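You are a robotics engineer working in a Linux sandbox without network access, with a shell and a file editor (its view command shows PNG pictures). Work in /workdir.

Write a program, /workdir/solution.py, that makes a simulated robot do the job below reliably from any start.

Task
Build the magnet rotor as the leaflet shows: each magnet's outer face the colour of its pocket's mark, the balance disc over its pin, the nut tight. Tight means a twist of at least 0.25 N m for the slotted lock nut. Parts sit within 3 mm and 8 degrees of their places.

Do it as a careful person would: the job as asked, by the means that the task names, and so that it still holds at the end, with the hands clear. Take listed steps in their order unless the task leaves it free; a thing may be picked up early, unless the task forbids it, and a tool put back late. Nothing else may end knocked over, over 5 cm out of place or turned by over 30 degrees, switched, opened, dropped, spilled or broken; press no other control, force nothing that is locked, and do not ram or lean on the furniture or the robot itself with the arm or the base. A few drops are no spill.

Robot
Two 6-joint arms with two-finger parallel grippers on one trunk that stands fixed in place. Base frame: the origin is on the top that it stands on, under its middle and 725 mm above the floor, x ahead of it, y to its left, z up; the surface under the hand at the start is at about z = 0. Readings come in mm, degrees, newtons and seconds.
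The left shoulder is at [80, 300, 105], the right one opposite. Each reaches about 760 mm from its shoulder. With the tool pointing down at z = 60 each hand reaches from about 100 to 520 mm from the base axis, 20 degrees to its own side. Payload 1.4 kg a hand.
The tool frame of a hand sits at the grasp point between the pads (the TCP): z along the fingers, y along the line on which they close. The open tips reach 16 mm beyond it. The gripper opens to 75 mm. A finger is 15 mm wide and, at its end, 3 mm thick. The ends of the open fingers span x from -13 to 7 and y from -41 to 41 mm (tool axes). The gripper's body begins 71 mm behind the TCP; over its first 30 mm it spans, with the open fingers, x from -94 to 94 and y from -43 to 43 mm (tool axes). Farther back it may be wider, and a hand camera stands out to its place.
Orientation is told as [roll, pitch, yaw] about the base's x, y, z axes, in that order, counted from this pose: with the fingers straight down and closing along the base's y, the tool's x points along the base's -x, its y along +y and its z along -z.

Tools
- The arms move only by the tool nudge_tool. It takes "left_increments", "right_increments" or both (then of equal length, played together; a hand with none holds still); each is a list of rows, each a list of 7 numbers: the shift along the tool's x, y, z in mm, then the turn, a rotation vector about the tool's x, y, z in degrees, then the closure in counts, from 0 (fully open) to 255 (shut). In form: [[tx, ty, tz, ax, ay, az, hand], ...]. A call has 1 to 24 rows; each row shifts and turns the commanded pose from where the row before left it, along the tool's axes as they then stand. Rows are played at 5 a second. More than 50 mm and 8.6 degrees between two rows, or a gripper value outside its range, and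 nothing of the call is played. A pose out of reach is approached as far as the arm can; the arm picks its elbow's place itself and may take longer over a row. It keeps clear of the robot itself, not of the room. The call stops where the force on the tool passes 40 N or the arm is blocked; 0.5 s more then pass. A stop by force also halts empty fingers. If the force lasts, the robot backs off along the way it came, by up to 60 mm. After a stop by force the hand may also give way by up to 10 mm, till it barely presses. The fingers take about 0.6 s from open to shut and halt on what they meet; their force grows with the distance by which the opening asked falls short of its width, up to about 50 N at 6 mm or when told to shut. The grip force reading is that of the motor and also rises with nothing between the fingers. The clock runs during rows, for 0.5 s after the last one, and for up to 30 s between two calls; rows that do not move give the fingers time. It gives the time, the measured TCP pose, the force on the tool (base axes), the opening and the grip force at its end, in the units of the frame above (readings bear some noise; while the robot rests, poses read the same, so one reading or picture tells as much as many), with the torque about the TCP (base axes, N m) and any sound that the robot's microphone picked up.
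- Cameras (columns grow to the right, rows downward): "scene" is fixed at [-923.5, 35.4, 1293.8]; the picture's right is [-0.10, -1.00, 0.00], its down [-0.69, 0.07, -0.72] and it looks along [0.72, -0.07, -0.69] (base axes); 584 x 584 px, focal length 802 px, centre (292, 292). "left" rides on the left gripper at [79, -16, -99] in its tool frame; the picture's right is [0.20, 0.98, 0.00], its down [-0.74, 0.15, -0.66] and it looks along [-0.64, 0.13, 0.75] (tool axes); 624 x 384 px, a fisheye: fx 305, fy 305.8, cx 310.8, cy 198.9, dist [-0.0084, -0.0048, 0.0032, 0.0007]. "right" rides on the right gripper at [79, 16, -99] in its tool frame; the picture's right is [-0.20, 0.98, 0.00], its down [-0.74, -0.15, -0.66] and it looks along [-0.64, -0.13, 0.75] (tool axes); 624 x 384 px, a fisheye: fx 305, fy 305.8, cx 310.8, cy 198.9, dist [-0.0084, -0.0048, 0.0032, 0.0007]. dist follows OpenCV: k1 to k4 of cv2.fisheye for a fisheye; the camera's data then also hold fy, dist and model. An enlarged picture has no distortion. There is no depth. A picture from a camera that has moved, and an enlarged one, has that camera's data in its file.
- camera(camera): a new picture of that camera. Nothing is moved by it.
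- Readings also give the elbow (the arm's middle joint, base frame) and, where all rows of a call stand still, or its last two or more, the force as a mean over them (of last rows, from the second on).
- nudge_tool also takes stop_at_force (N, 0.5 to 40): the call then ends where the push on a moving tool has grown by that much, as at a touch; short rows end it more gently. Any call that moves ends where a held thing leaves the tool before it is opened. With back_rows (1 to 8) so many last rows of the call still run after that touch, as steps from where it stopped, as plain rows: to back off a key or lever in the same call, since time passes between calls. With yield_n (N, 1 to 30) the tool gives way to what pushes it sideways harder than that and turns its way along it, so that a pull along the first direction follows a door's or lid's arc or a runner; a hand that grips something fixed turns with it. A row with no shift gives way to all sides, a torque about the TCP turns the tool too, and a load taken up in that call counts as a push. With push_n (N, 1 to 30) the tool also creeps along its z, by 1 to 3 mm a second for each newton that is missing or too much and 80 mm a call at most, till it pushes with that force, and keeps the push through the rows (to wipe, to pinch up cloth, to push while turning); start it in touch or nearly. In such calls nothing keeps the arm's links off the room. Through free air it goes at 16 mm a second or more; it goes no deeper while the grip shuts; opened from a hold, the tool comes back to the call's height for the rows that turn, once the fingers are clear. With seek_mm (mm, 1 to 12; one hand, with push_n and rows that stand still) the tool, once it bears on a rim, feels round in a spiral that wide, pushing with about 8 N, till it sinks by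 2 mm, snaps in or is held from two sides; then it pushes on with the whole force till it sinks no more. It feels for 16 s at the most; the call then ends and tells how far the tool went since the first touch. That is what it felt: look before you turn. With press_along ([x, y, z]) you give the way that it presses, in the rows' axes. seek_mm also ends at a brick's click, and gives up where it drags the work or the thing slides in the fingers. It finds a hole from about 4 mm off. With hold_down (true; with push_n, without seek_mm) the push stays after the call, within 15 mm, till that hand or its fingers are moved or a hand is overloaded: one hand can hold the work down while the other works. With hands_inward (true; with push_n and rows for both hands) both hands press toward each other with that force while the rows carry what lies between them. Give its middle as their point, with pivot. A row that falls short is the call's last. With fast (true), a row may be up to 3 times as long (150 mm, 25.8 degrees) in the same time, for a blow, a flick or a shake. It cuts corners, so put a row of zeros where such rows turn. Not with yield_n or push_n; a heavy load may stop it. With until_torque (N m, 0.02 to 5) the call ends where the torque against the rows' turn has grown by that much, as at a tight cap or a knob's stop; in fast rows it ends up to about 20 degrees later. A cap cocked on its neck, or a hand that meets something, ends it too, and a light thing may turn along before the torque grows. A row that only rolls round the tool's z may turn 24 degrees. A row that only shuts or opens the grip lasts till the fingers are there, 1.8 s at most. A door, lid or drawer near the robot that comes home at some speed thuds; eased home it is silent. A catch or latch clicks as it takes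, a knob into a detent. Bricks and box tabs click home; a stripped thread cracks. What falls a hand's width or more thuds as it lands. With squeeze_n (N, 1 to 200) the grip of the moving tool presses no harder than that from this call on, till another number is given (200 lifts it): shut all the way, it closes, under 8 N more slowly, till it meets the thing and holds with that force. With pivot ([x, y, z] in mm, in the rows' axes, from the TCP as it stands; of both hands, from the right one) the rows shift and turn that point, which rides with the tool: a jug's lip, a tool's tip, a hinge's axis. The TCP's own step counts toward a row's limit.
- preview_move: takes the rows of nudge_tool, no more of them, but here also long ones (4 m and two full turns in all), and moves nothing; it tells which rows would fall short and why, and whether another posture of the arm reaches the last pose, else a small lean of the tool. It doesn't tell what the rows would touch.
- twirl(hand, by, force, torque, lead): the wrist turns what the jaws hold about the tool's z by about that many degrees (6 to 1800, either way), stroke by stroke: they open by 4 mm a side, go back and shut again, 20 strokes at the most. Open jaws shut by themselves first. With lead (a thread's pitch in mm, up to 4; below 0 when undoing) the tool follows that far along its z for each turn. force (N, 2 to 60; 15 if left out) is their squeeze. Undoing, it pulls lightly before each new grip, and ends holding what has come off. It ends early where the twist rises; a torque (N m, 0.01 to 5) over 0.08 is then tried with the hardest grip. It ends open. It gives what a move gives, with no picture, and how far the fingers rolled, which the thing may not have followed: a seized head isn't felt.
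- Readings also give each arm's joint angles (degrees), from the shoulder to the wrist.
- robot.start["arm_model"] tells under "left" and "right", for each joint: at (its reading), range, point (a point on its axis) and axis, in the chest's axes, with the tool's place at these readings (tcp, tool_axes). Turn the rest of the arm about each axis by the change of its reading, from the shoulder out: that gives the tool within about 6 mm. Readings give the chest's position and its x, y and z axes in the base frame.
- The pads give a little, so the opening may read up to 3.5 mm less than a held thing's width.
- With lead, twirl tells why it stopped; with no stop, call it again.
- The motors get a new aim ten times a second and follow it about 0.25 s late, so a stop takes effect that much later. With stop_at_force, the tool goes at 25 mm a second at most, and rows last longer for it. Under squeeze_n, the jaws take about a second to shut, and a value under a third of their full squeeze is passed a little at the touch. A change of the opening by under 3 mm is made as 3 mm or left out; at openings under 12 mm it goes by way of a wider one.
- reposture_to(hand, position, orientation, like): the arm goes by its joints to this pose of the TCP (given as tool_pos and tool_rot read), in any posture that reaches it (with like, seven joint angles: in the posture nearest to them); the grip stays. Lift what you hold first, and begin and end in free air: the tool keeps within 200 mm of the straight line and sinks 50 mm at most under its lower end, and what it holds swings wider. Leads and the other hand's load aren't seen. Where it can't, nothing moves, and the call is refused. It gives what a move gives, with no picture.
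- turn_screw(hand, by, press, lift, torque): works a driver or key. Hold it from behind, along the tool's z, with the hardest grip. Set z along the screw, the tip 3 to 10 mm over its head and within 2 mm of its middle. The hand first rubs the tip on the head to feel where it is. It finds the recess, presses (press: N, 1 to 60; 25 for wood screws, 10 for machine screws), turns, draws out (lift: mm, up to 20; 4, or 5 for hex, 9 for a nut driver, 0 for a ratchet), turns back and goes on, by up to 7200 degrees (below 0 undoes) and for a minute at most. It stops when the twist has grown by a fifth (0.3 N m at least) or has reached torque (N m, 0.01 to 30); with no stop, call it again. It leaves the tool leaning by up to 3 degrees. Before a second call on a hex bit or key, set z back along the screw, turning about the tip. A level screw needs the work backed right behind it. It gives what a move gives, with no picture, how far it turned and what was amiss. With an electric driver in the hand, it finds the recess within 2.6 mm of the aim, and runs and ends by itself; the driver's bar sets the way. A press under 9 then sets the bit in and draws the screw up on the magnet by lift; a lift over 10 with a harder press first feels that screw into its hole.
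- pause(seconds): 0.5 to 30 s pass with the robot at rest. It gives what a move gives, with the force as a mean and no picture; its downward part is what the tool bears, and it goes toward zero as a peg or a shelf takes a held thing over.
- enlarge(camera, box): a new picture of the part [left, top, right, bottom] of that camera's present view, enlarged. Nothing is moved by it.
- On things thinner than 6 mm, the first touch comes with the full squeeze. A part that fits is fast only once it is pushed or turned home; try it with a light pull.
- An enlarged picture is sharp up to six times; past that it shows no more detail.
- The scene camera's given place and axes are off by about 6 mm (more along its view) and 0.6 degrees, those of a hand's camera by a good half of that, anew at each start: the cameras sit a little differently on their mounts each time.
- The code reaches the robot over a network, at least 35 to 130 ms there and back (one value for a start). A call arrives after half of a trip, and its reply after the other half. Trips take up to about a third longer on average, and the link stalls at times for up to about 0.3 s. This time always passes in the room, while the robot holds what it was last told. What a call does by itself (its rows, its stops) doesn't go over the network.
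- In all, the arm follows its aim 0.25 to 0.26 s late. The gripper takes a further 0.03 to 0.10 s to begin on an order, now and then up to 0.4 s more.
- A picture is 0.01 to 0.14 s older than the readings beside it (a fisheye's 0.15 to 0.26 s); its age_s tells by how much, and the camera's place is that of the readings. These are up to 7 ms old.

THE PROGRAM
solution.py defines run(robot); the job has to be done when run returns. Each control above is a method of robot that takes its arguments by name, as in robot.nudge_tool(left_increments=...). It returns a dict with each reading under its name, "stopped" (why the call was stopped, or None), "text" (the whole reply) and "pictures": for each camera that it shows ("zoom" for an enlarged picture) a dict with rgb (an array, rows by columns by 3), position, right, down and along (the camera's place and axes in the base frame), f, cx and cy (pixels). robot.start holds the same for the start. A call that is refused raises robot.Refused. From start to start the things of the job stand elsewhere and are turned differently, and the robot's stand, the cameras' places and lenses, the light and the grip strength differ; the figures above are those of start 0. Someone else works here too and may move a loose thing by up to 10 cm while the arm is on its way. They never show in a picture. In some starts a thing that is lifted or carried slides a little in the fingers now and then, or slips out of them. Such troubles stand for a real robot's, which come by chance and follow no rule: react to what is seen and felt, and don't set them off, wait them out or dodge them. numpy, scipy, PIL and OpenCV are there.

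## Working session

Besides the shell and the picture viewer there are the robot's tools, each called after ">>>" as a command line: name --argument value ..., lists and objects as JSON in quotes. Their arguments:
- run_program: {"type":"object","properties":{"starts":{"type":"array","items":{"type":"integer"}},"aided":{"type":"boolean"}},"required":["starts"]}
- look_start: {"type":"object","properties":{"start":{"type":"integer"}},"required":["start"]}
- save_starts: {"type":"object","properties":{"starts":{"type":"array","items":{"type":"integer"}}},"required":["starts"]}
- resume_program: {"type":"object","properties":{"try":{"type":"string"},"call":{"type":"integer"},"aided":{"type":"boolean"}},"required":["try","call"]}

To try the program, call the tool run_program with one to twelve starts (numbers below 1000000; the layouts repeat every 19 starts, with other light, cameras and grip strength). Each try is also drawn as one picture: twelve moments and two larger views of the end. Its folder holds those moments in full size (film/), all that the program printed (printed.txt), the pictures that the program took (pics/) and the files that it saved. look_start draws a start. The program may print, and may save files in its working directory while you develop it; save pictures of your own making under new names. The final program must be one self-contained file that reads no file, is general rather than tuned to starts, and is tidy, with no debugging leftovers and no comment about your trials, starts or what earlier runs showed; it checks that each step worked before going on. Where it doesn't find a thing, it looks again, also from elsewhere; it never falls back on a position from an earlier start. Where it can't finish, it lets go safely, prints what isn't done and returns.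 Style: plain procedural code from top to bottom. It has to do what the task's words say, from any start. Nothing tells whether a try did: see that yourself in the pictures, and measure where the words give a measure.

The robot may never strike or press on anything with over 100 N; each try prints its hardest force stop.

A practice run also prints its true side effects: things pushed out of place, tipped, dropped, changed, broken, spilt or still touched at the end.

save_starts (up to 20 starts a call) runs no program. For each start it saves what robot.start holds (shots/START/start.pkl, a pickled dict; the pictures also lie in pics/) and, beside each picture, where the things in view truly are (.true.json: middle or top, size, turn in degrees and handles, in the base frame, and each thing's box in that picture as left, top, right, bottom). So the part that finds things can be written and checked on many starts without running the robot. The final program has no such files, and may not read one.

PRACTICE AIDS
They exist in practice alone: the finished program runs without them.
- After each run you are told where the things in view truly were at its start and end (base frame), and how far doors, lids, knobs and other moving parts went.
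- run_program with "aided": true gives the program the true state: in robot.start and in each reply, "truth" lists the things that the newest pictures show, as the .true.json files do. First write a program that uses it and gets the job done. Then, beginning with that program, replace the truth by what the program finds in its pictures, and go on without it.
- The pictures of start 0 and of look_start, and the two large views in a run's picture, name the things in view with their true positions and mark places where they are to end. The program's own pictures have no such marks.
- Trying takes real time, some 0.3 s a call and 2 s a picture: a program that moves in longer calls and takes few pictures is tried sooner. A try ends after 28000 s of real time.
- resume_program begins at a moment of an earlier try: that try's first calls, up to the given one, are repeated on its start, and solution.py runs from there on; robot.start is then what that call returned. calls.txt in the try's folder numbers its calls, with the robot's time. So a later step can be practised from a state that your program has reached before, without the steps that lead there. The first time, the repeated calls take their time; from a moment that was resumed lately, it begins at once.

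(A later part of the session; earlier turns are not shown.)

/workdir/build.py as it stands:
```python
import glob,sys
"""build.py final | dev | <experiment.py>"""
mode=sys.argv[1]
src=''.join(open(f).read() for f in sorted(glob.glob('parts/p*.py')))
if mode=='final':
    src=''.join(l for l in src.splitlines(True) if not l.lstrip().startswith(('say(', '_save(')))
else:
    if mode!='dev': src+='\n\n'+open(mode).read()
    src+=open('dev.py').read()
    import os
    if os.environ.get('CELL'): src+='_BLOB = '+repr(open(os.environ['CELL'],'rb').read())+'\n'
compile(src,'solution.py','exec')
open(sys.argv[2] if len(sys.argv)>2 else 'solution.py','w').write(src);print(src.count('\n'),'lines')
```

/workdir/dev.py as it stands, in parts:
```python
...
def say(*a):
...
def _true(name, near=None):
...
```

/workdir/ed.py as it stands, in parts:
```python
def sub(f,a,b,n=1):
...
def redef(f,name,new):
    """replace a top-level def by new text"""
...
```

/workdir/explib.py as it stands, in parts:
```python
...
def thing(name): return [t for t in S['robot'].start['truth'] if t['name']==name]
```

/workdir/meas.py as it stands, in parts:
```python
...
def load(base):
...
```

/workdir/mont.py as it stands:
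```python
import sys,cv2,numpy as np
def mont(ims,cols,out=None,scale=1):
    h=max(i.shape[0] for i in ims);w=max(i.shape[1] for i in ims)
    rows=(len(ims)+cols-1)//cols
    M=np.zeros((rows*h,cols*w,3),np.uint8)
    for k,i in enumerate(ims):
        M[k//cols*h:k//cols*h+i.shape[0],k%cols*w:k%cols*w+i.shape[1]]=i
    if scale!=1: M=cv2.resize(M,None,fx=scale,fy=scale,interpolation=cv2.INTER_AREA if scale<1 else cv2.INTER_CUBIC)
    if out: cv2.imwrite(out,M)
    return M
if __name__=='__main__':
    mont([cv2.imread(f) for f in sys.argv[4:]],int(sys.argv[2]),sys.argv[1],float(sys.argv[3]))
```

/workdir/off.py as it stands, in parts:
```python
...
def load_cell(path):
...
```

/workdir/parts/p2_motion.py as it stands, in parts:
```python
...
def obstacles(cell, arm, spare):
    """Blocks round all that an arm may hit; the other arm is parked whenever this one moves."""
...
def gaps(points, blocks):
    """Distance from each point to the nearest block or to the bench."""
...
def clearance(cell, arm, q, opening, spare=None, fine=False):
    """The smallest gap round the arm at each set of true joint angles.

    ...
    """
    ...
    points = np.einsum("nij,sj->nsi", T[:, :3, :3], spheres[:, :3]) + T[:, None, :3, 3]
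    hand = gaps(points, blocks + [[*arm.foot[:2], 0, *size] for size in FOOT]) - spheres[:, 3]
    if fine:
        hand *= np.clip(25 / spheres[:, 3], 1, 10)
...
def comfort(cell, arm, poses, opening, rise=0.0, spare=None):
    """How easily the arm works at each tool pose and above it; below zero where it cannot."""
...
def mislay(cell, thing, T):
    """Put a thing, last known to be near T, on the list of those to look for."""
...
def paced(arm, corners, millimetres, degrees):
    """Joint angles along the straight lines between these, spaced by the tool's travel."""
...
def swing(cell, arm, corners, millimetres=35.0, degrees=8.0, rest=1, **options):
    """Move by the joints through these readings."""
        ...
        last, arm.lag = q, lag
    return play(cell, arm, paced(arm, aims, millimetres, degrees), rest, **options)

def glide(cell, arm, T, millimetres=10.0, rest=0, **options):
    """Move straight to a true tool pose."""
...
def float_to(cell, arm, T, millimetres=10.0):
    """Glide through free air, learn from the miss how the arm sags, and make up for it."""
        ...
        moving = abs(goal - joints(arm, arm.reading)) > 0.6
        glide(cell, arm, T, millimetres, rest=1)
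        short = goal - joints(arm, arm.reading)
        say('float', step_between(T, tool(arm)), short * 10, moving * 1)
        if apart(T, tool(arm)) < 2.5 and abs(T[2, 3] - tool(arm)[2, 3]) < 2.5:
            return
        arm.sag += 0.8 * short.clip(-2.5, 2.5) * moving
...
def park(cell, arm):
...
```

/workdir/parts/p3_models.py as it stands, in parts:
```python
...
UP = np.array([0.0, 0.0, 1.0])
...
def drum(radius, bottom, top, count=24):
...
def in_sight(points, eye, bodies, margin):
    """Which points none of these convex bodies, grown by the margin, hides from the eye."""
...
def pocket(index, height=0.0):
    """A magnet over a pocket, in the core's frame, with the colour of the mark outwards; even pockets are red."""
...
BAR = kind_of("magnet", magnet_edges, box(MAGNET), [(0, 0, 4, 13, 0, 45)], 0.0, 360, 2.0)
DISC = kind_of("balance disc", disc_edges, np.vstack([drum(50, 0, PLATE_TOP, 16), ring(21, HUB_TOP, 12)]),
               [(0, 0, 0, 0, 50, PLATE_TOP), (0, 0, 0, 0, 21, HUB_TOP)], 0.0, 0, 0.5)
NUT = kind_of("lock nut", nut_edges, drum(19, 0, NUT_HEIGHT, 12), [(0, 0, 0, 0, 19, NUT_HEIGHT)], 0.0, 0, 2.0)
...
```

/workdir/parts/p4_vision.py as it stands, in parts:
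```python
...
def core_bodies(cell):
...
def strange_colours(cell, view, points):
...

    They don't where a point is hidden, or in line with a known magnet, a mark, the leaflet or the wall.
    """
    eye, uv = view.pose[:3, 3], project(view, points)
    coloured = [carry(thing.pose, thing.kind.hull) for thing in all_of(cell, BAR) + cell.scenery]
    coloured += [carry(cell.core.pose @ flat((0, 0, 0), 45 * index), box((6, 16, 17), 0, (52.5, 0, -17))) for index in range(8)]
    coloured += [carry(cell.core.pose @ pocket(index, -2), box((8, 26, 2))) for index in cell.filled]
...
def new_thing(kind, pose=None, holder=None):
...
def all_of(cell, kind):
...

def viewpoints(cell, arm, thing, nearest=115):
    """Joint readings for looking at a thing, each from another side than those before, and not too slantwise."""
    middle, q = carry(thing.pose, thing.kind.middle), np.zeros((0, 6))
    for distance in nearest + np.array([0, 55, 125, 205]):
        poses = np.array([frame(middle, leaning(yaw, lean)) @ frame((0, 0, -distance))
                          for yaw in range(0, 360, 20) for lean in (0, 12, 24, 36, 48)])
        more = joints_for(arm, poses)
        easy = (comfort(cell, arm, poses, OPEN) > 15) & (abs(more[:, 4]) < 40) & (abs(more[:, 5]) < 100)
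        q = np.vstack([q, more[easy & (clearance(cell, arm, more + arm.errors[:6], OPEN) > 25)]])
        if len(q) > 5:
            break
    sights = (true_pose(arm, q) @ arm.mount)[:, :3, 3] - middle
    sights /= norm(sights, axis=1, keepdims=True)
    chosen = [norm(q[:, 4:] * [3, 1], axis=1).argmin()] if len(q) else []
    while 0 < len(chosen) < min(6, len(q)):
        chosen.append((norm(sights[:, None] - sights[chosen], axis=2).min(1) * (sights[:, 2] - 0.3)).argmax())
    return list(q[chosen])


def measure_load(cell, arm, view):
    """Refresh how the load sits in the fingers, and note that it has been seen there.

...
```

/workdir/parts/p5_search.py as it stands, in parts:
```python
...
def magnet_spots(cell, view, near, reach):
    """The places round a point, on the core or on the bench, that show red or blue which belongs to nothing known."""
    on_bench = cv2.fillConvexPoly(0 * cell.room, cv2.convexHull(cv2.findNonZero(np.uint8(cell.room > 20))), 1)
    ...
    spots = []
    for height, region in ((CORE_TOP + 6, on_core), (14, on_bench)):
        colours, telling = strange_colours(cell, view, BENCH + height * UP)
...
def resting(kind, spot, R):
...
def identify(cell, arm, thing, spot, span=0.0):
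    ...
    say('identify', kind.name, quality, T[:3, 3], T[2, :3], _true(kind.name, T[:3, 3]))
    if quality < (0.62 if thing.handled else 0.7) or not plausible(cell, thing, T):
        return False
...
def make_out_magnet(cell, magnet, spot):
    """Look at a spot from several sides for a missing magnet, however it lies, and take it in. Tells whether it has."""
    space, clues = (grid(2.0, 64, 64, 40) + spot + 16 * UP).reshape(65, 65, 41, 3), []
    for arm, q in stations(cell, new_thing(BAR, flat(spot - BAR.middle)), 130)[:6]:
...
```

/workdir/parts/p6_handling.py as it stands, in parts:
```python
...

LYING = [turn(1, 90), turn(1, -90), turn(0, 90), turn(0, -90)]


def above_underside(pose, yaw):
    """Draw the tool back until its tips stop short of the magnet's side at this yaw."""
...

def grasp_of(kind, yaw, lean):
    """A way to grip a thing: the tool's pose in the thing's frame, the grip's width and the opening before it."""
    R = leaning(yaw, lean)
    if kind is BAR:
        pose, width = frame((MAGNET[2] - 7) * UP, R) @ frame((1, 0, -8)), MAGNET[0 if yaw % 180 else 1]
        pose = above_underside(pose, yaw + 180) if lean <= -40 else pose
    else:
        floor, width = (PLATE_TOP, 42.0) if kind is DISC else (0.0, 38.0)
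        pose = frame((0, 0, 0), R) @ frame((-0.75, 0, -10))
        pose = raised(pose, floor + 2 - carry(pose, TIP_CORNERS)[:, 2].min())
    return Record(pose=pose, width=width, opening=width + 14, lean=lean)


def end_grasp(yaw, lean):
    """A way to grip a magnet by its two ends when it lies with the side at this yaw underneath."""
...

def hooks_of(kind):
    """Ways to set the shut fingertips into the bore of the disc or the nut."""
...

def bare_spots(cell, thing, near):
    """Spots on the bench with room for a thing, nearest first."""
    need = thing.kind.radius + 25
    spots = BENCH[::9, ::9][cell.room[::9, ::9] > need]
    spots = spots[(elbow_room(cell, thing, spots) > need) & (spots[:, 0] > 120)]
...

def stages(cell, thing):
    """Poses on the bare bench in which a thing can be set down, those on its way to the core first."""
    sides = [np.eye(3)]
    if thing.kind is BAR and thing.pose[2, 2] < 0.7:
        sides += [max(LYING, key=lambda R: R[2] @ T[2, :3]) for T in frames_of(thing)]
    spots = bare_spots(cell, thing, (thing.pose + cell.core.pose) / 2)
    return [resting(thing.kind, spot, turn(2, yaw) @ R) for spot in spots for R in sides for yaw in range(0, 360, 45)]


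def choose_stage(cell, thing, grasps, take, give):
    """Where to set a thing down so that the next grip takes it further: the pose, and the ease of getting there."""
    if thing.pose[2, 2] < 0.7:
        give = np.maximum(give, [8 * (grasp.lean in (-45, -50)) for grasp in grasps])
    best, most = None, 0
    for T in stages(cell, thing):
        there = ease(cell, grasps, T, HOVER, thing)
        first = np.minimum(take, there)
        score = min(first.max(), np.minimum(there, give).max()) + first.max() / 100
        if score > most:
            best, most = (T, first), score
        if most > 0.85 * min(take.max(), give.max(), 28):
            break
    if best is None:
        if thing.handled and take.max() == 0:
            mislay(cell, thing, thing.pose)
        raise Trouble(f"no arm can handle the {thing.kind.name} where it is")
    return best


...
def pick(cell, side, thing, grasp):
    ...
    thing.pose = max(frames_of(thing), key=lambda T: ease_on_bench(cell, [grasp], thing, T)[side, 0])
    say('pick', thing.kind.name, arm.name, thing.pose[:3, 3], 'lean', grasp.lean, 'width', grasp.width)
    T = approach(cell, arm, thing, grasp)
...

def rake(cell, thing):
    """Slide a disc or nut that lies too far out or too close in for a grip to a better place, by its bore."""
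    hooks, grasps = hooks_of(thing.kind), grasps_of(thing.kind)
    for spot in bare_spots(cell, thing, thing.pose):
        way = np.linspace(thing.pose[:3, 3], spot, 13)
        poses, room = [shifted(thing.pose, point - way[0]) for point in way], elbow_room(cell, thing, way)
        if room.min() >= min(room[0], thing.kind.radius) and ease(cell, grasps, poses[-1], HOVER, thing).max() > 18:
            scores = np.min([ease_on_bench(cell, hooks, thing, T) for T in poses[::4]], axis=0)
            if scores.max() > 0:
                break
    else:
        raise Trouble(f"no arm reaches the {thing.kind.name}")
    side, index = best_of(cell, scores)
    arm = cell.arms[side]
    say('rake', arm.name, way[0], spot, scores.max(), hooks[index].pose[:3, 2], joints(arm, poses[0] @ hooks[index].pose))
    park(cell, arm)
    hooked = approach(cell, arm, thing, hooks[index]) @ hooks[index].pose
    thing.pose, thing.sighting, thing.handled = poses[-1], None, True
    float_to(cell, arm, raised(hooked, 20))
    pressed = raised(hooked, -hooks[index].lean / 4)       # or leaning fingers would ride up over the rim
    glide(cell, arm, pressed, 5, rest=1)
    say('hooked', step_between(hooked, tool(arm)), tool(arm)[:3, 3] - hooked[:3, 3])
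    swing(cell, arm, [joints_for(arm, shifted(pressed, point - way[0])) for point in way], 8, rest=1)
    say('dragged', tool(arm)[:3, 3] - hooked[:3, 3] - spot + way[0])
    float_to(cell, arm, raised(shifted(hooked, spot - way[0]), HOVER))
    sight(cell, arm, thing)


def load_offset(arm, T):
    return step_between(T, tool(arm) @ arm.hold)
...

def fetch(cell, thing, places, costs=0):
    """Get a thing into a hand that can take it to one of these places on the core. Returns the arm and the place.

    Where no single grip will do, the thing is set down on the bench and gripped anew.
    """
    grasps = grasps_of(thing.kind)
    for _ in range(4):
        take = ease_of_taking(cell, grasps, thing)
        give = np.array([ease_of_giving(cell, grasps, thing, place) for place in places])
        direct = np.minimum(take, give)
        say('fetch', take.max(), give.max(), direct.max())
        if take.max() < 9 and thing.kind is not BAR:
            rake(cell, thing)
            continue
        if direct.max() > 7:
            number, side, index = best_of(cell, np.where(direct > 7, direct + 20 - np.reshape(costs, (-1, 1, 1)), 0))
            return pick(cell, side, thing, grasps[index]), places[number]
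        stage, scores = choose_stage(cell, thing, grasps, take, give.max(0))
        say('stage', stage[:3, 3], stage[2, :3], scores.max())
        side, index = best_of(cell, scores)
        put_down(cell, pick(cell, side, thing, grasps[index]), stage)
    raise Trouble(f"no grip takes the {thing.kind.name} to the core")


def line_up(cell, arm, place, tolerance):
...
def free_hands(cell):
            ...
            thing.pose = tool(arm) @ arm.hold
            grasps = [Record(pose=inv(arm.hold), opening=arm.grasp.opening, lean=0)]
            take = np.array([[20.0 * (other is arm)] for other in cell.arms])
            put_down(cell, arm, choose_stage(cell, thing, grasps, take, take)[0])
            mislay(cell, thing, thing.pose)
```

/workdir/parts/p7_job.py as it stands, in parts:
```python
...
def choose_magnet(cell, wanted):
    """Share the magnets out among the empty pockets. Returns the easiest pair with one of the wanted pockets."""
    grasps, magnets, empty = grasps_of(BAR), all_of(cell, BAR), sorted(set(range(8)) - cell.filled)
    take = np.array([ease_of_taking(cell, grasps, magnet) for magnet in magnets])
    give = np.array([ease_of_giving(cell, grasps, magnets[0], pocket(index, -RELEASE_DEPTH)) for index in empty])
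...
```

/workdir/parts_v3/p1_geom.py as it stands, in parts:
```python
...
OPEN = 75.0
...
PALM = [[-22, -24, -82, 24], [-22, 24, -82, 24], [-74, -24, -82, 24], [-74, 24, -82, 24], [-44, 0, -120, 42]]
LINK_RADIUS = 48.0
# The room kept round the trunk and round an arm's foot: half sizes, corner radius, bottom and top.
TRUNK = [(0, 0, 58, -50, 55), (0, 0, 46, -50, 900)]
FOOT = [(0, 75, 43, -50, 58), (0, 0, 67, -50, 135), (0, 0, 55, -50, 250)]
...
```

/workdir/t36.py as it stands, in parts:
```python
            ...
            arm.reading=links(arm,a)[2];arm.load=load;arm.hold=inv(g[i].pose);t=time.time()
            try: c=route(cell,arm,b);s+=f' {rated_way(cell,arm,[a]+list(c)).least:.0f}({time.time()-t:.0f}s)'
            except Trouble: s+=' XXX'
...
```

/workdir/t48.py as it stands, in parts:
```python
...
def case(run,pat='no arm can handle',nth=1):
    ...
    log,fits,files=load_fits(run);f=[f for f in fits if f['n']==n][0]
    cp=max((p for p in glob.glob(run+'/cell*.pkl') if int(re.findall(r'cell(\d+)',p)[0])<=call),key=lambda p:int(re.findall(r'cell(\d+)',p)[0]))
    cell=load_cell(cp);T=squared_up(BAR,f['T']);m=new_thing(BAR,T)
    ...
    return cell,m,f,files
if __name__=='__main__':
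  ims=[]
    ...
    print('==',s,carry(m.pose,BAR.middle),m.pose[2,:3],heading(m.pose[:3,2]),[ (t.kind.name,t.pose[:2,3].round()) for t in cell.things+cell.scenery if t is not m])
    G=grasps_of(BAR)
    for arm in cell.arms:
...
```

```bash
cd /workdir; cat > t49.py <<'E'
import re,glob,numpy as np
for f in sorted(glob.glob('runs/03[46]_*/dev.txt')):
    drop=False
    for l in open(f):
        if 'slipped' in l and ('disc' in l or 'nut' in l): drop=True
        m=re.match(r'\[(\d+) \d+\] identify (balance disc|lock nut) ([\d.]+) \[(.*?)\] \[(.*?)\] \[\(\[(.*?)\], (.*?), (\d+)',l)
        if m and drop:
            p=np.array(m[4].split(),float);t=np.array(m[6].split(','),float);d=np.hypot(*(p-t)[:2])
            if float(m[3])>.56 or d<20: print(f[5:17],m[1],m[2][-4:],m[3],'OK ' if d<25 else 'BAD',p,m[5],'tilt',m[8])
E
python t49.py; grep -h "travel" runs/035_*/dev.txt | sed -E 's/.*\[([^]]*)\]$/\1/' | python -c "
import sys,numpy as np
a=np.array([l.split() for l in sys.stdin],float);print(abs(a).max(0)/10)"
```

```text
034_start141 629 disc 0.84 OK  [194.2 196.9   3.8] -0.  0.  1. tilt 0
034_start141 690  nut 0.79 OK  [ 585.9 -317.6   -1.3] 0. 0. 1. tilt 0
034_start143 549 disc 0.54 OK  [ 41.5 139.1  -2.2] -0.  0.  1. tilt 0
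034_start143 552 disc 0.80 OK  [ 48.3 135.4  -2.1] -0.  0.  1. tilt 0
034_start143 627  nut 0.84 OK  [ 250.4 -288.7    0.8]  0. -0.  1. tilt 0
036_start163 1004 disc 0.88 OK  [155.  187.8   3.2] -0.  0.  1. tilt 0
036_start163 1012 disc 0.86 OK  [217.3 242.4   2.8] -0.  0.  1. tilt 0
036_start163 1090  nut 0.76 OK  [ 444.6 -120.7    1.7] 0. 0. 1. tilt 0
036_start168 2088 disc 0.69 BAD [ 565.9 -395.4   16.4] -0.5 -0.1  0.9 tilt 14
036_start168 2131 disc 0.85 OK  [ 279.6 -196.9    8.5] -0.2 -0.   1.  tilt 14
036_start168 2176  nut 0.91 OK  [ 252.3 -407.3    2.1]  0. -0.  1. tilt 0
036_start170 1369 disc 0.68 BAD [649.4 296.2  21.3] -0.4 -0.   0.9 tilt 0
036_start170 1378 disc 0.74 OK  [607.9 -59.   -6.9] -0.  0.  1. tilt 0
036_start170 1443  nut 0.59 BAD [576.3  71.8   9.7] -0.5  0.   0.9 tilt 0
036_start170 1454  nut 0.62 BAD [583.8  76.6   5.7] -0.4  0.   0.9 tilt 0
[1.4  2.39 2.44 3.88 1.38 0.9 ]
```

```bash
cd /workdir; grep -h "pick magnet" runs/035_*/dev.txt runs/033_*/dev.txt | grep " 4.5\]" | sed -E 's/.*lean//' | sort | uniq -c | sort -k2 -n | awk '{printf "%s:%s(%s) ", $2,$4,$1}'; echo; python - <<'E'
import pickle
d=pickle.load(open('shots/0/start.pkl','rb'))
print([j['range'] for j in d['arm_model']['left']['joints']] if 'joints' in d['arm_model']['left'] else d['arm_model']['left'].keys())
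E
rm -rf parts_v4; cp -r parts parts_v4
cat > tmp/edit11.py <<'E'
import sys; sys.path.insert(0,'/workdir')
from ed import *
sub('p1','LINK_RADIUS = 48.0\n','LINK_RADIUS = 48.0\nSHOULDER_RADIUS = 60.0\n')
sub('p2','''    hand = gaps(points, blocks + [[*arm.foot[:2], 0, *size] for size in FOOT]) - spheres[:, 3]
''','''    shoulder = arm.foot + turn(2, q[:, :1]) @ SHOULDER
    hand = np.minimum(gaps(points, blocks + [[*arm.foot[:2], 0, *size] for size in FOOT]),
                      norm(points - shoulder, axis=2) - SHOULDER_RADIUS) - spheres[:, 3]
''')
sub('p2','paced(arm, aims, millimetres, degrees), rest','paced(arm, np.clip(aims, LOW, HIGH), millimetres, degrees), rest')
sub('p2','''        glide(cell, arm, T, millimetres, rest=1)
        short = goal - joints(arm, arm.reading)
        say('float', step_between(T, tool(arm)), short * 10, moving * 1)
        if apart(T, tool(arm)) < 2.5 and abs(T[2, 3] - tool(arm)[2, 3]) < 2.5:
''','''        through = glide(cell, arm, T, millimetres, rest=1)
        short = goal - joints(arm, arm.reading)
        say('float', step_between(T, tool(arm)), short * 10, moving * 1)
        if not through or apart(T, tool(arm)) < 2.5 and abs(T[2, 3] - tool(arm)[2, 3]) < 2.5:
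''')
# seeing
sub('p4','''    They don't where a point is hidden, or in line with a known magnet, a mark, the leaflet or the wall.
''','''    They don't where a point is hidden, or in line with a known magnet, a mark, the trunk, the leaflet or the wall.
''')
sub('p4','''    coloured = [carry(thing.pose, thing.kind.hull) for thing in all_of(cell, BAR) + cell.scenery]
''','''    coloured = [drum(45, 0, 900, 8)] + [carry(thing.pose, thing.kind.hull) for thing in all_of(cell, BAR) + cell.scenery]
''')
redef('p4','viewpoints','''
def viewpoints(cell, arm, thing, nearest=115):
    """Joint readings for a clear look at a thing, each from another side than those before, and not too slantwise."""
    middle, q, sights = carry(thing.pose, thing.kind.middle), np.zeros((0, 6)), np.zeros((0, 3))
    turns = np.array([leaning(yaw, lean) @ turn(2, roll)
                      for yaw in range(0, 360, 20) for lean in range(0, 49, 12) for roll in range(0, 360, 90)])
    for distance in nearest + np.array([0, 55, 125, 205]):
        poses = frame(middle, turns) @ frame((0, 0, -distance))
        more, eyes = joints_for(arm, poses), (poses @ arm.mount)[:, :3, 3]
        easy = (comfort(cell, arm, poses, OPEN) > 15) & (abs(more[:, 4]) < 40) & (abs(more[:, 5]) < 100)
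        easy &= clearance(cell, arm, more + arm.errors[:6], OPEN) > 25
        easy &= in_sight(eyes, middle + 30 * UP, core_bodies(cell) * (apart(middle, cell.core.pose) > 65), 0)
        q, sights = np.vstack([q, more[easy]]), np.vstack([sights, eyes[easy] - middle])
        if len(q) > 11:
            break
    sights /= norm(sights, axis=1, keepdims=True)
    chosen = [norm(q[:, 4:] * [3, 1], axis=1).argmin()] if len(q) else []
    while 0 < len(chosen) < min(6, len(q)):
        chosen.append((norm(sights[:, None] - sights[chosen], axis=2).min(1) * (sights[:, 2] - 0.3)).argmax())
    return list(q[chosen])
''')
sub('p5','''"""The places round a point, on the core or on the bench, that''','''"""The places round a point, on the bench or on the core, that''')
sub('p5','((CORE_TOP + 6, on_core), (14, on_bench))','((HOLDER_TOP + 2, on_bench), (CORE_TOP + 6, on_core))')
sub('p5','spot + 16 * UP).reshape','spot + 10 * UP).reshape')
sub('p5','quality < (0.62 if thing.handled else 0.7) or','quality < 0.7 or')
# grips
redef('p6','above_underside','')
redef('p6','grasp_of','''
def grasp_of(kind, yaw, lean):
    """A way to grip a thing from above: the tool's pose in the thing's frame, the grip's width and the opening before it."""
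    R = leaning(yaw, lean)
    if kind is BAR:
        pose, width = frame(GRIP_POINT, R) @ frame((1, 0, -8)), abs(R[:, 1]) @ MAGNET
    else:
        floor, width = (PLATE_TOP, 42.0) if kind is DISC else (0.0, 38.0)
        pose = frame((0, 0, 0), R) @ frame((-0.75, 0, -10))
        pose = raised(pose, floor + 2 - carry(pose, TIP_CORNERS)[:, 2].min())
    return Record(pose=pose, width=width, opening=width + 14, lean=lean)
''')
redef('p6','end_grasp','''
def shallow_grasp(point, R):
    """A way to grip a fallen magnet at a point, with the fingertips stopping short of the side that it lies on."""
    pose, down = frame(point, R) @ frame((1, 0, -8)), np.sign(R[:, 2]) * (abs(R[:, 2]) > 0.6)
    beyond = (down * (carry(pose, TIP_CORNERS) - BAR.middle)).max(0) + 0.8 - MAGNET / 2
    width = round(abs(R[:, 1]) @ MAGNET)
    return Record(pose=shifted(pose, -down * beyond.clip(0)), width=width, opening=width + 14)
''')
sub('p6','abs(R[:, 1]) @ MAGNET\n    else','MAGNET[0 if yaw % 180 else 1]\n    else')
redef('p6','grasps_of','''
def grasps_of(thing):
    """A magnet that is out of its slot may also be taken by its end or its middle from any side."""
    if thing.kind is not BAR:
        return [grasp_of(thing.kind, yaw, lean) for yaw in range(0, 360, 10) for lean in range(-20, 51, 5)]
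    grasps = [grasp_of(BAR, yaw, lean) for yaw in range(0, 360, 90) for lean in range(-30, 51, 5)]
    if thing.holder is None:
        grasps += [shallow_grasp(GRIP_POINT, leaning(yaw, side * lean))
                   for yaw in range(0, 360, 90) for side in (-1, 1) for lean in (40, 45, 50, 60, 75, 90, 105, 120)]
        grasps += [shallow_grasp(BAR.middle, R @ leaning(yaw, lean))
                   for R in (np.eye(3), turn(2, 90), turn(0, 90)) for yaw in (0, 180) for lean in range(0, 360, 15)]
    return grasps
''')
sub('p6','LYING = [','GRIP_POINT = (MAGNET[2] - 7) * UP\nLYING = [')
redef('p6','hooks_of','''
def hooks_of(thing):
    """Ways to set the shut fingertips into the bore of the disc or the nut, or on top of a magnet.

    Each is then pressed on: a magnet follows by friction, and leaning fingers would ride up over a rim.
    """
    R, hooks = thing.pose[:3, :3], []
    if thing.kind is BAR:
        tip = BAR.middle + R[2] * (MAGNET / 2 / (abs(R[2]) + 1e-9)).min()
    else:
        tip = (thing.kind.hull[:, 2].max() - 7) * UP
    for yaw, lean, roll in itertools.product(range(0, 360, 15), range(0, 51, 5), range(-90, 91, 45)):
        pose = frame(tip, R.T @ leaning(yaw, lean) @ turn(2, roll)) @ frame((-0.75, 0, -16))
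        hooks.append(Record(pose=pose, opening=0.0, press=7 if thing.kind is BAR else lean / 4))
    return hooks
''')
redef('p6','stages','''
def stages(cell, thing):
    """Poses on the bare bench in which a thing can be set down, those on its way to the core first."""
    sides = [np.eye(3)] + [max(LYING, key=lambda R: R[2] @ thing.pose[2, :3])] * (thing.kind is BAR)
    spots = bare_spots(cell, thing, (thing.pose + cell.core.pose) / 2)
    spots = spots[:6] + spots[6 + cell.setbacks % 4::4]
    return [resting(thing.kind, spot, turn(2, yaw) @ R) for spot in spots for R in sides for yaw in range(0, 360, 45)]
''')
redef('p6','choose_stage','''
def choose_stage(cell, thing, grasps, take, give):
    """The arm's side, the grasp and the pose on the bench by which a thing gets to the core in few and easy grips.

    It is reckoned backwards from the grips that can give it to the core. None if there is no way.
    """
    poses = stages(cell, thing) if take.any() else []
    if not poses:
        return None
    there, scores = np.array([ease(cell, grasps, T, HOVER, thing) for T in poses]), []
    bonus = np.minimum(take, there) / 20 + np.linspace(2, 0, len(poses))[:, None, None]
    for worth in (1, 0.6, 0.4):
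        onward = np.minimum(there, np.minimum(there, give).max((1, 2), keepdims=True))
        scores.append(worth * (np.minimum(take, onward) + bonus) * (np.minimum(take, onward) > 0))
        give = onward.max(0)
    _, number, side, index = best_of(cell, np.array(scores))
    say('stage', poses[number][:3, 3], poses[number][2, :3], np.max(scores, axis=(1, 2, 3)))
    return (side, grasps[index], poses[number]) if np.any(scores) else None
''')
sub('p6',"""'lean', grasp.lean, 'width', grasp.width)""","""'tilt', angle_between(thing.pose[:3, :3] @ grasp.pose[:3, 2], -UP), 'lean', vars(grasp).get('lean'), grasp.pose[:3, 2:].T, 'width', grasp.width)""")
redef('p6','rake','''
def rake(cell, thing):
    """Slide a thing that no grip gets away from where it lies to a better place."""
    hooks, grasps, middle = hooks_of(thing), grasps_of(thing), carry(thing.pose, thing.kind.middle)
    for spot in bare_spots(cell, thing, middle) if thing.holder is None else []:
        way = np.linspace(np.zeros(3), (spot - middle) * [1, 1, 0], 13)
        poses, room = [shifted(thing.pose, step) for step in way], elbow_room(cell, thing, middle + way)
        if room.min() >= min(room[0], thing.kind.radius) and ease(cell, grasps, poses[-1], HOVER, thing).max() > 18:
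            scores = np.min([ease_on_bench(cell, hooks, thing, T) for T in poses[::4]], axis=0)
            if scores.max() > 0:
                break
    else:
        mislay(cell, thing.holder or thing, (thing.holder or thing).pose)
        raise Trouble(f"no arm can handle the {thing.kind.name} where it is")
    side, index = best_of(cell, scores)
    arm, hook = cell.arms[side], hooks[index]
    say('rake', arm.name, middle, way[-1], scores.max(), thing.pose[:3, :3] @ hook.pose[:3, 2], _true(thing.kind.name, middle))
    park(cell, arm)
    hooked = approach(cell, arm, thing, hook) @ hook.pose
    thing.pose, thing.sighting, thing.handled = poses[-1], None, True
    float_to(cell, arm, raised(hooked, 20))
    glide(cell, arm, raised(hooked, -hook.press), 5, rest=1)
    say('hooked', tool(arm)[:3, 3] - hooked[:3, 3])
    swing(cell, arm, [joints_for(arm, shifted(hooked, step - hook.press * UP)) for step in way], 8, rest=1)
    say('dragged', tool(arm)[:3, 3] - hooked[:3, 3] - way[-1])
    float_to(cell, arm, raised(shifted(hooked, way[-1]), HOVER))
    sight(cell, arm, thing)
    say('raked', carry(thing.pose, thing.kind.middle) - middle, _true(thing.kind.name, middle + way[-1]))
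''')
redef('p6','fetch','''
def fetch(cell, thing, places, costs=0):
    """Get a thing into a hand that can take it to one of these places on the core. Returns the arm and the place.

    Where no single grip will do, the thing is set down on the bench and gripped anew.
    """
    for _ in range(6):
        grasps = grasps_of(thing)
        take = ease_of_taking(cell, grasps, thing)
        take *= thing.kind is BAR or take.max() > 9
        give = np.array([ease_of_giving(cell, grasps, thing, place) for place in places])
        direct = np.minimum(take, give)
        say('fetch', take.max(), give.max(), direct.max())
        if direct.max() > 7:
            number, side, index = best_of(cell, np.where(direct > 7, direct + 20 - np.reshape(costs, (-1, 1, 1)), 0))
            return pick(cell, side, thing, grasps[index]), places[number]
        plan = choose_stage(cell, thing, grasps, take, (give * (give > 7)).max(0))
        if plan is None:
            rake(cell, thing)
        else:
            side, grasp, stage = plan
            put_down(cell, pick(cell, side, thing, grasp), stage)
    raise Trouble(f"no grip takes the {thing.kind.name} to the core")
''')
sub('p6','''            grasps = [Record(pose=inv(arm.hold), opening=arm.grasp.opening, lean=0)]
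            take = np.array([[20.0 * (other is arm)] for other in cell.arms])
            put_down(cell, arm, choose_stage(cell, thing, grasps, take, take)[0])
''','''            take = np.array([[20.0 * (other is arm)] for other in cell.arms])
            plan = choose_stage(cell, thing, [Record(pose=inv(arm.hold), opening=arm.grasp.opening)], take, take)
            if plan is None:
                raise Trouble(f"there is no place to set the {thing.kind.name} down")
            put_down(cell, arm, plan[2])
''')
sub('p7','''    grasps, magnets, empty = grasps_of(BAR), all_of(cell, BAR), sorted(set(range(8)) - cell.filled)
''','''    magnets, empty = all_of(cell, BAR), sorted(set(range(8)) - cell.filled)
    grasps = max((grasps_of(magnet) for magnet in magnets), key=len)
''')
E
python tmp/edit11.py && python build.py dev && grep -n "grasps_of(" parts/*.py | cut -c1-150
```

```text
-40:8.00(1) -30:26.00(1) -25:8.00(2) -25:26.00(4) -20:26.00(6) -20:8.00(6) -15:8.00(11) -15:26.00(13) -10:8.00(3) -10:26.00(21) -5:8.00(1) 5:26.00(8) 10:26.00(35) 15:26.00(8) 20:26.00(13) 25:26.00(2) 30:26.00(6) 30:8.00(41) 35:26.00(3) 35:8.00(9) 40:26.00(1) 40:8.00(2) 
dict_keys(['at', 'range', 'point', 'axis', 'slides', 'tcp', 'tool_axes'])
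2211 lines
parts/p6_handling.py:29:def grasps_of(thing):
parts/p6_handling.py:246:    hooks, grasps, middle = hooks_of(thing), grasps_of(thing), carry(thing.pose, thing.kind.middle)
parts/p6_handling.py:310:        grasps = grasps_of(thing)
parts/p7_job.py:68:    grasps = max((grasps_of(magnet) for magnet in magnets), key=len)
```

```bash
cd /workdir; python - <<'E'
from ed import *
sub('p6','for lean in range(-30, 51, 5)]','for lean in range(-40, 51, 5)]')
sub('p4','''        easy &= in_sight(eyes, middle + 30 * UP, core_bodies(cell) * (apart(middle, cell.core.pose) > 65), 0)
''','''        easy &= in_sight(eyes, middle + 20 * UP, core_bodies(cell), 0) | (apart(middle, cell.core.pose) < 65)
''')
E
cat > t50.py <<'E'
from off import *
import off,re,time,sys
off.say=say=lambda *a:None
def cells(run): return sorted(glob.glob(run+'/cell*.pkl'),key=lambda p:int(re.findall(r'cell(\d+)',p)[0]))
def rake_plan(cell,thing):
    hooks, grasps, middle = hooks_of(thing), grasps_of(thing), carry(thing.pose, thing.kind.middle)
    for spot in bare_spots(cell, thing, middle):
        way = np.linspace(np.zeros(3), (spot - middle) * [1, 1, 0], 13)
        poses, room = [shifted(thing.pose, step) for step in way], elbow_room(cell, thing, middle + way)
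        if room.min() >= min(room[0], thing.kind.radius) and ease(cell, grasps, poses[-1], HOVER, thing).max() > 18:
            scores = np.min([ease_on_bench(cell, hooks, thing, T) for T in poses[::4]], axis=0)
            if scores.max() > 0: return poses[-1]
def chain(cell,thing,places):
    out=''
    for _ in range(6):
        grasps = grasps_of(thing)
        take = ease_of_taking(cell, grasps, thing)
        take *= thing.kind is BAR or take.max() > 9
        give = np.array([ease_of_giving(cell, grasps, thing, place) for place in places])
        direct = np.minimum(take, give)
        if direct.max()>7: return out+f'D{direct.max():.0f}'
        plan = choose_stage(cell, thing, grasps, take, (give * (give > 7)).max(0))
        if plan is None:
            T=rake_plan(cell,thing)
            if T is None: return out+f'FAIL(take {take.max():.0f})'
            out+=f'rake{apart(T,thing.pose):.0f} ';thing.pose=T
        else: out+=('up' if plan[2][2,2]>.9 else 'lie')+f'{take[plan[0],grasps.index(plan[1])]:.0f} ';thing.pose=plan[2];thing.holder=None
    return out+'LOOP'
RUNS={int(r.split('start')[1])%19:r for r in sorted(glob.glob('runs/036_*'))+sorted(glob.glob('runs/035_*'))}
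if __name__=='__main__':
  for k in sorted(RUNS):
    cell=load_cell(cells(RUNS[k])[1]);t=time.time();s=''
    for kind in (DISC,NUT):
        th=all_of(cell,kind)[0];T=th.pose
        s+=' | '+chain(cell,th,[flat((0,0,0 if kind is DISC else 18),a) for a in range(0,360,30)]);th.pose=T
    g=grasps_of(all_of(cell,BAR)[0]);M=all_of(cell,BAR)
    take=np.array([ease_of_taking(cell,g,m) for m in M]);give=np.array([ease_of_giving(cell,g,M[0],pocket(i,-22)) for i in range(8)])
    sc=np.minimum(take[:,None],give).max((2,3));r,c=linear_sum_assignment(sc+20*(sc>7),maximize=True)
    print(k,[len(viewpoints(cell,a,cell.core)) for a in cell.arms],s,'pairs',sc[r,c].astype(int),f'{time.time()-t:.0f}s',flush=True)
E
python t50.py
```

```text
0 [6, 6]  | D25 | D25 pairs [21 27 25 21 27 26 19 21] 2s
1 [6, 6]  | D26 | D26 pairs [21 27 25 27 27 22 26 20] 2s
2 [6, 6]  | D26 | D20 pairs [29 21 29 27 26 27 22 21] 2s
3 [6, 6]  | up11 D25 | D25 pairs [21 25 20 23 26 27 21 21] 7s
4 [6, 6]  | D26 | D26 pairs [25 27 21 23 10 25 21 23] 2s
5 [6, 6]  | D26 | D26 pairs [20 21 21  8 26 27 27 22] 1s
6 [6, 6]  | D26 | D28 pairs [27 23 27 22 21 26 27 21] 2s
7 [6, 6]  | D24 | FAIL(take 0) pairs [21 21 27 23 23 27 27 27] 7s
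8 [6, 6]  | D25 | D24 pairs [28 22 26 25 27 27 22 20] 2s
9 [6, 6]  | D28 | D28 pairs [21 27 21 21 29 27 29 22] 2s
10 [6, 6]  | up26 D26 | D26 pairs [21 27 21 27 26 25 22 20] 14s
11 [6, 6]  | D24 | D20 pairs [21 27 27 26 22 26 22 20] 1s
12 [6, 6]  | D26 | up19 D22 pairs [27 19 26  8 21 27 21 23] 6s
13 [6, 6]  | D25 | D22 pairs [25 27 26 27 23 20 26 23] 2s
14 [6, 6]  | D25 | D25 pairs [27 23 27 23 25 23 22 26] 2s
15 [6, 6]  | D26 | D26 pairs [27 23 25 21 21 27 23 21] 2s
16 [6, 6]  | D26 | D26 pairs [ 8 26 21 27 24 22 21 27] 2s
17 [6, 6]  | D22 | D24 pairs [21 27 22 26 27 26 22 20] 3s
18 [6, 6]  | rake129 D20 | D25 pairs [21 20 21 24 26 21 25 26] 3s
```

```bash
cd /workdir; grep -E "rake|hooked|dragged|stage|put down|\] fetch" runs/035_start159/dev.txt | tail -8 | cut -c1-200; cat > t51.py <<'E'
import t50,off
from t50 import *
cell=load_cell(cells(RUNS[7])[1]);th=all_of(cell,NUT)[0];print(th.pose[:3,3])
for R in (0,50,54,57,60):
    off.SHOULDER_RADIUS=R
    hooks=hooks_of(th);sc=ease_on_bench(cell,hooks,th,th.pose);g=grasps_of(th)
    T=rake_plan(cell,th)
    print(R,ease_of_taking(cell,g,th).max(1),sc.max(1),(sc>0).sum(1),None if T is None else T[:3,3])
E
python t51.py
```

```text
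[227 386] fetch 31.00 21.47 21.47
[261 432] fetch 31.00 28.00 23.50
[292 481] fetch 0.00 28.00 0.00
[292 481] rake right [ 133.1 -257.6    0. ] [156. -28.   0.] 18.04 [-0.3 -0.2 -0.9] [ 46.2 -14.7 145.1  68.7   6.   73.1]
[298 498] hooked [ 1.3  1.1  0.9 -0.5  0.5  0.3] [-0.6 -1.8 -0.5]
[300 508] dragged [-2.3 -2.4  0.3]
[302 511] fetch 31.00 28.00 28.00
[312 530] fetch 31.00 28.00 28.00
[ 131.78 -259.38    0.  ]
0 [0. 0.] [11.06 15.46] [1 7] [ 156. -100.    0.]
50 [0. 0.] [11.06 15.46] [1 5] [ 156. -100.    0.]
54 [0. 0.] [11.06 15.3 ] [1 4] [ 156. -100.    0.]
57 [0. 0.] [11.06 12.17] [1 2] [156. 116.   0.]
60 [0. 0.] [11.06  8.93] [1 1] None
```

```bash
cd /workdir; cat > t51.py <<'E'
import t50,off
from t50 import *
off.SHOULDER_RADIUS=56
for run in (RUNS[7],'runs/036_start178'):
  cell=load_cell(cells(run)[1]);th=all_of(cell,NUT)[0];print(th.pose[:3,3])
  P=list(itertools.product(range(0, 360, 10), range(0, 56, 5), range(-180, 180, 20)))
  hooks=[Record(pose=frame(6*UP, th.pose[:3,:3].T @ leaning(y, l) @ turn(2, r)) @ frame((-0.75, 0, -16)),opening=0.) for y,l,r in P]
  sc=ease(cell,hooks,th.pose,HOVER,th)
  for s in (0,1): print((sc[s]>0).sum(),[(P[i],round(sc[s,i]),joints(cell.arms[s],th.pose@hooks[i].pose).round().tolist()) for i in np.argsort(-sc[s])[:3]], sorted({P[i][2] for i in np.flatnonzero(sc[s])}))
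  g=grasps_of(th)
  for y in range(-260,-60,20): print(y,[f'{ease(cell,g,flat((x,y,0)),HOVER,th).max():3.0f}/{elbow_room(cell,th,np.array([[x,y,0.]]))[0]:3.0f}' for x in range(110,200,20)])
E
python t51.py
```

```text
[ 131.78 -259.38    0.  ]
10 [((250, 35, -40), 12, [-76.0, 51.0, 60.0, 39.0, -19.0, 11.0]), ((260, 50, -20), 12, [-77.0, 38.0, 92.0, 3.0, -18.0, 5.0]), ((260, 30, -40), 11, [-78.0, 53.0, 56.0, 44.0, -11.0, 20.0])] [-40, -20]
32 [((240, 25, 140), 22, [56.0, -3.0, 142.0, 66.0, -2.0, 44.0]), ((240, 30, 140), 22, [56.0, 3.0, 140.0, 67.0, -2.0, 43.0]), ((230, 30, 120), 20, [53.0, 1.0, 140.0, 69.0, 2.0, 57.0])] [80, 100, 120, 140, 160]
-260 ['  0/ -3', '  0/ 14', '  0/ 31', '  0/ 17', '  0/  0']
-240 ['  0/  7', '  0/ 25', '  0/ 28', '  0/  9', '  0/-10']
-220 ['  0/  7', '  8/ 27', '  0/ 24', '  0/  5', '  0/-15']
-200 [' 11/ 13', ' 20/ 31', ' 14/ 24', '  0/  4', '  0/-16']
-180 [' 26/ 24', ' 25/ 40', ' 25/ 27', ' 15/  8', '  0/-11']
-160 [' 31/ 39', ' 30/ 52', ' 31/ 33', ' 28/ 15', '  0/ -2']
-140 [' 31/ 56', ' 31/ 60', ' 31/ 42', ' 31/ 25', ' 28/ 10']
-120 [' 31/ 73', ' 31/ 70', ' 31/ 53', ' 31/ 38', ' 30/ 24']
-100 [' 31/ 89', ' 31/ 70', ' 31/ 52', ' 31/ 36', ' 31/ 26']
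-80 [' 31/ 78', ' 31/ 65', ' 31/ 46', ' 31/ 26', ' 31/  8']
[ 131.08 -250.93    0.  ]
14 [((250, 30, -40), 14, [-77.0, 54.0, 53.0, 47.0, -16.0, 10.0]), ((260, 30, -40), 12, [-77.0, 50.0, 60.0, 42.0, -11.0, 20.0]), ((260, 50, -20), 11, [-77.0, 36.0, 94.0, 2.0, -18.0, 4.0])] [-80, -60, -40, -20]
47 [((240, 25, 140), 24, [57.0, -2.0, 141.0, 66.0, -1.0, 42.0]), ((230, 25, 120), 24, [55.0, -4.0, 141.0, 68.0, 2.0, 55.0]), ((220, 20, 120), 22, [50.0, -9.0, 143.0, 66.0, 3.0, 50.0])] [-100, 80, 100, 120, 140, 160]
-260 ['  0/ -3', '  0/ 14', '  0/ 31', '  0/ 18', '  0/  2']
-240 ['  0/  7', '  0/ 25', '  0/ 29', '  0/ 10', '  0/ -9']
-220 ['  0/  7', '  8/ 27', '  0/ 25', '  0/  5', '  0/-15']
-200 [' 11/ 13', ' 19/ 31', ' 14/ 24', '  0/  4', '  0/-16']
-180 [' 27/ 24', ' 25/ 40', ' 23/ 26', ' 12/  7', '  0/-13']
-160 [' 31/ 39', ' 31/ 51', ' 31/ 32', ' 28/ 13', '  0/ -4']
-140 [' 31/ 56', ' 31/ 58', ' 31/ 40', ' 31/ 23', ' 28/  7']
-120 [' 31/ 73', ' 31/ 68', ' 31/ 51', ' 31/ 36', ' 28/ 21']
-100 [' 31/ 87', ' 31/ 69', ' 31/ 52', ' 31/ 37', ' 31/ 29']
-80 [' 31/ 78', ' 31/ 63', ' 31/ 43', ' 31/ 24', ' 31/ 10']
```

```bash
cd /workdir; python - <<'E'
from ed import *
sub('p1','SHOULDER_RADIUS = 60.0','SHOULDER_RADIUS = 56.0')
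sub('p6','range(0, 51, 5), range(-90, 91, 45))','range(0, 51, 5), range(0, 360, 45))')
sub('p6','''def bare_spots(cell, thing, near):
    """Spots on the bench with room for a thing, nearest first."""
    need = thing.kind.radius + 25
''','''def bare_spots(cell, thing, near, margin):
    """Spots on the bench with room for a thing and a margin round it, nearest first."""
    need = thing.kind.radius + margin
''')
sub('p6','(thing.pose + cell.core.pose) / 2)','(thing.pose + cell.core.pose) / 2, 25)')
sub('p6','bare_spots(cell, thing, middle) if','bare_spots(cell, thing, middle, 12) if')
sub('t50.py','bare_spots(cell, thing, middle)','bare_spots(cell, thing, middle, 12)')
E
cat > t52.py <<'E'
import t50,off
from t50 import *
from multiprocessing import Pool
def one(k):
    rng=np.random.default_rng(k);out=[]
    cell=load_cell(cells(RUNS[k])[1]);M=all_of(cell,BAR);base=list(cell.things)
    if k in (7,18,3):
      for kind in (DISC,NUT):
        th=all_of(cell,kind)[0];T=th.pose
        out.append(f'{k} {kind.name} '+chain(cell,th,[flat((0,0,0 if kind is DISC else 18),a) for a in range(0,360,30)]));th.pose=T
    n=0
    while n<5:
        src=M[rng.integers(8)];keep=[m for m in M if m is not src and rng.random()<.5]
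        cell.things=[t for t in base if t.kind is not BAR or t in keep]
        c=src.pose[:3,3] if rng.random()<.7 else (src.pose+(cell.core.pose-src.pose)*rng.random()*1.2)[:3,3]
        p=np.r_[c[:2]+rng.normal(0,45,2),0];R=turn(2,rng.uniform(0,360))@LYING[rng.choice(4,p=[.35,.35,.15,.15])]
        m=new_thing(BAR)
        for z in (0,19):
            m.pose=resting(BAR,p+z*UP,R);g=gaps(carry(raised(m.pose,.5),np.vstack([BAR.hull,BAR.middle])),[b for b in obstacles(cell,cell.arms[0],m)]+[[*cell.arms[0].foot[:2],0,*s] for s in FOOT]).min()
            if g>0: break
        if g<=0: continue
        cell.things.append(m);n+=1;idx=int(rng.integers(8));t=time.time();T=m.pose
        s=chain(cell,m,[pocket(idx,-22)])
        out.append(f'{k} {p[:2].round()} z{z} {"flat" if abs(R[2,0])>.9 else "edge"} yaw {heading(T[:3,2]):.0f} p{idx} {s} {time.time()-t:.0f}s')
    return out
if __name__=='__main__':
    with Pool(2) as P:
        for o in P.imap(one,sorted(RUNS)): print('\n'.join(o),flush=True)
E
OMP_NUM_THREADS=1 OPENBLAS_NUM_THREADS=1 timeout 570 python t52.py > tmp/t52.txt; cat tmp/t52.txt | awk '{printf "%-75s%s", $0, (NR%2?"":"\n")}'
```

```text
0 [229.  27.] z19 edge yaw 91 p5 up16 D21 12s                              0 [ 427. -224.] z19 edge yaw 50 p4 lie31 D18 10s                           
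0 [234. 134.] z0 flat yaw -151 p7 up11 D24 12s                             0 [319.  -9.] z19 edge yaw 88 p5 lie31 up18 D25 20s                        
0 [ 567. -262.] z19 flat yaw -12 p3 up15 D28 7s                            1 [ 468. -271.] z19 flat yaw -166 p4 up15 D22 9s                           
1 [ 513. -227.] z19 edge yaw -104 p6 lie15 up18 D27 16s                    1 [ 234. -100.] z19 flat yaw 115 p6 up15 D21 11s                           
1 [190. -36.] z19 edge yaw 142 p3 lie31 D10 10s                            1 [302. -88.] z19 edge yaw -28 p7 D18 0s                                   
2 [231.  86.] z0 flat yaw -126 p2 lie23 up15 D22 26s                       2 [268. -19.] z19 edge yaw -155 p5 up13 D21 14s                            
2 [ 443. -305.] z19 edge yaw -56 p3 lie31 D18 11s                          2 [ 435. -265.] z19 flat yaw -143 p0 up15 D20 10s                          
2 [ 444. -256.] z19 flat yaw 173 p5 rake111 lie27 up15 D20 21s             3 balance disc up11 D25                                                    
3 lock nut D25                                                             3 [168.   9.] z19 flat yaw -25 p0 lie23 up15 D21 30s                       
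3 [456. 119.] z19 flat yaw 31 p5 up18 D28 13s                              3 [508.  -0.] z0 flat yaw -100 p6 up15 D26 12s                             
3 [492.  56.] z19 flat yaw -109 p6 up18 D20 11s                            3 [ 328. -119.] z19 flat yaw -54 p6 lie31 up15 D26 23s                     
4 [ 452. -153.] z19 edge yaw 65 p7 lie23 D17 11s                           4 [ 514. -205.] z19 flat yaw -2 p7 lie24 up15 D9 20s                       
4 [ 287. -145.] z19 flat yaw -102 p7 lie26 up15 D17 24s                    4 [345. -86.] z19 flat yaw 149 p6 lie30 up15 D25 26s                       
4 [374. -74.] z0 flat yaw -141 p6 lie24 up15 D21 23s                       5 [ 326. -143.] z0 flat yaw -96 p6 lie24 up15 D21 22s                      
5 [ 589. -293.] z19 edge yaw -25 p7 lie22 up10 D9 18s                      5 [ 574. -316.] z19 flat yaw 114 p1 lie13 up15 D16 16s                     
5 [ 581. -278.] z19 edge yaw -59 p5 up16 D20 8s                            5 [ 571. -321.] z19 flat yaw -129 p2 up7 D24 7s                            
6 [173. -35.] z19 flat yaw -54 p4 lie7 up15 D18 19s                        6 [ 333. -363.] z0 flat yaw 93 p7 lie24 up15 D24 17s                       
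6 [259. -85.] z0 flat yaw 157 p7 lie24 up15 D21 17s                        6 [ 388. -292.] z19 flat yaw 67 p7 up15 D21 8s                             
6 [ 338. -485.] z0 flat yaw -152 p0 up15 D21 8s                            7 balance disc D24                                                         
7 lock nut rake126 D28                                                     7 [ 132. -363.] z0 flat yaw -167 p7 FAIL(take 0) 0s                        
7 [294. -44.] z19 edge yaw -89 p5 up16 D28 12s                             7 [237. -82.] z19 flat yaw -50 p0 up15 D21 12s                             
7 [301. -94.] z19 flat yaw -126 p2 up13 D20 11s                            7 [227.   3.] z19 edge yaw 70 p7 up19 D22 13s                              
8 [307.  12.] z19 flat yaw 93 p2 lie23 up15 D21 22s                        8 [ 260. -314.] z0 flat yaw 6 p1 lie24 up15 D23 23s                        
8 [ 404. -260.] z0 edge yaw -11 p3 rake43 lie25 D18 11s                    8 [ 345. -302.] z19 flat yaw -18 p0 up15 D20 10s                           
8 [260.  68.] z19 flat yaw -35 p4 lie24 up15 D28 21s                       9 [ 454. -269.] z0 flat yaw 23 p6 up15 D28 9s                              
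9 [ 401. -167.] z19 edge yaw -121 p6 rake79 lie31 up18 D21 27s             9 [274. -32.] z19 flat yaw 48 p4 up16 D28 13s                              
9 [ 520. -215.] z19 edge yaw -29 p3 lie26 D13 10s                          9 [165.   5.] z19 flat yaw -131 p5 D16 0s                                  
10 [275.   7.] z19 flat yaw -58 p7 up13 D22 15s                            10 [313. -70.] z19 flat yaw 116 p6 up15 D21 14s                            
10 [299. 111.] z0 flat yaw -42 p4 lie16 up15 D28 27s                       10 [235.  69.] z0 edge yaw 6 p6 up18 D21 14s                               
10 [251.  19.] z19 edge yaw 62 p6 lie31 up17 D26 25s                       11 [ 425. -218.] z0 flat yaw -121 p1 rake56 lie23 up15 D20 16s             
11 [ 386. -348.] z19 edge yaw 163 p7 lie31 up18 D21 22s                    11 [ 424. -406.] z19 flat yaw -15 p6 up15 D21 12s                          
11 [ 498. -378.] z19 edge yaw -44 p7 lie26 D18 9s                          11 [ 428. -316.] z19 edge yaw -92 p7 D13 0s                                
12 [ 313. -148.] z19 flat yaw 36 p6 up15 D21 11s                           12 [321. -51.] z19 edge yaw 170 p2 up16 D26 12s                            
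12 [ 420. -470.] z0 flat yaw 157 p7 up15 D9 9s                             12 [ 393. -348.] z0 flat yaw -21 p4 lie24 up15 D14 21s                     
12 [ 549. -425.] z19 flat yaw 54 p2 lie20 up15 D21 16s                     13 [379. 263.] z19 flat yaw -3 p7 lie24 up15 D17 20s                       
13 [128. 103.] z19 flat yaw 165 p4 up15 D22 15s                            13 [246. 126.] z19 flat yaw 58 p4 up18 D21 15s                             
13 [393. 443.] z0 edge yaw -126 p5 lie31 up18 D21 19s                      13 [439. 292.] z19 edge yaw 16 p6 lie31 up18 D18 19s                       
14 [276. 500.] z0 flat yaw -157 p6 up15 D16 9s                             14 [251. 117.] z19 edge yaw -153 p2 D18 0s                                 
14 [364. 328.] z19 flat yaw 155 p5 up7 D24 8s                              14 [356. 394.] z19 edge yaw 142 p6 D18 0s                                  
14 [344. 406.] z19 edge yaw 37 p0 lie31 up18 D26 18s                       
```

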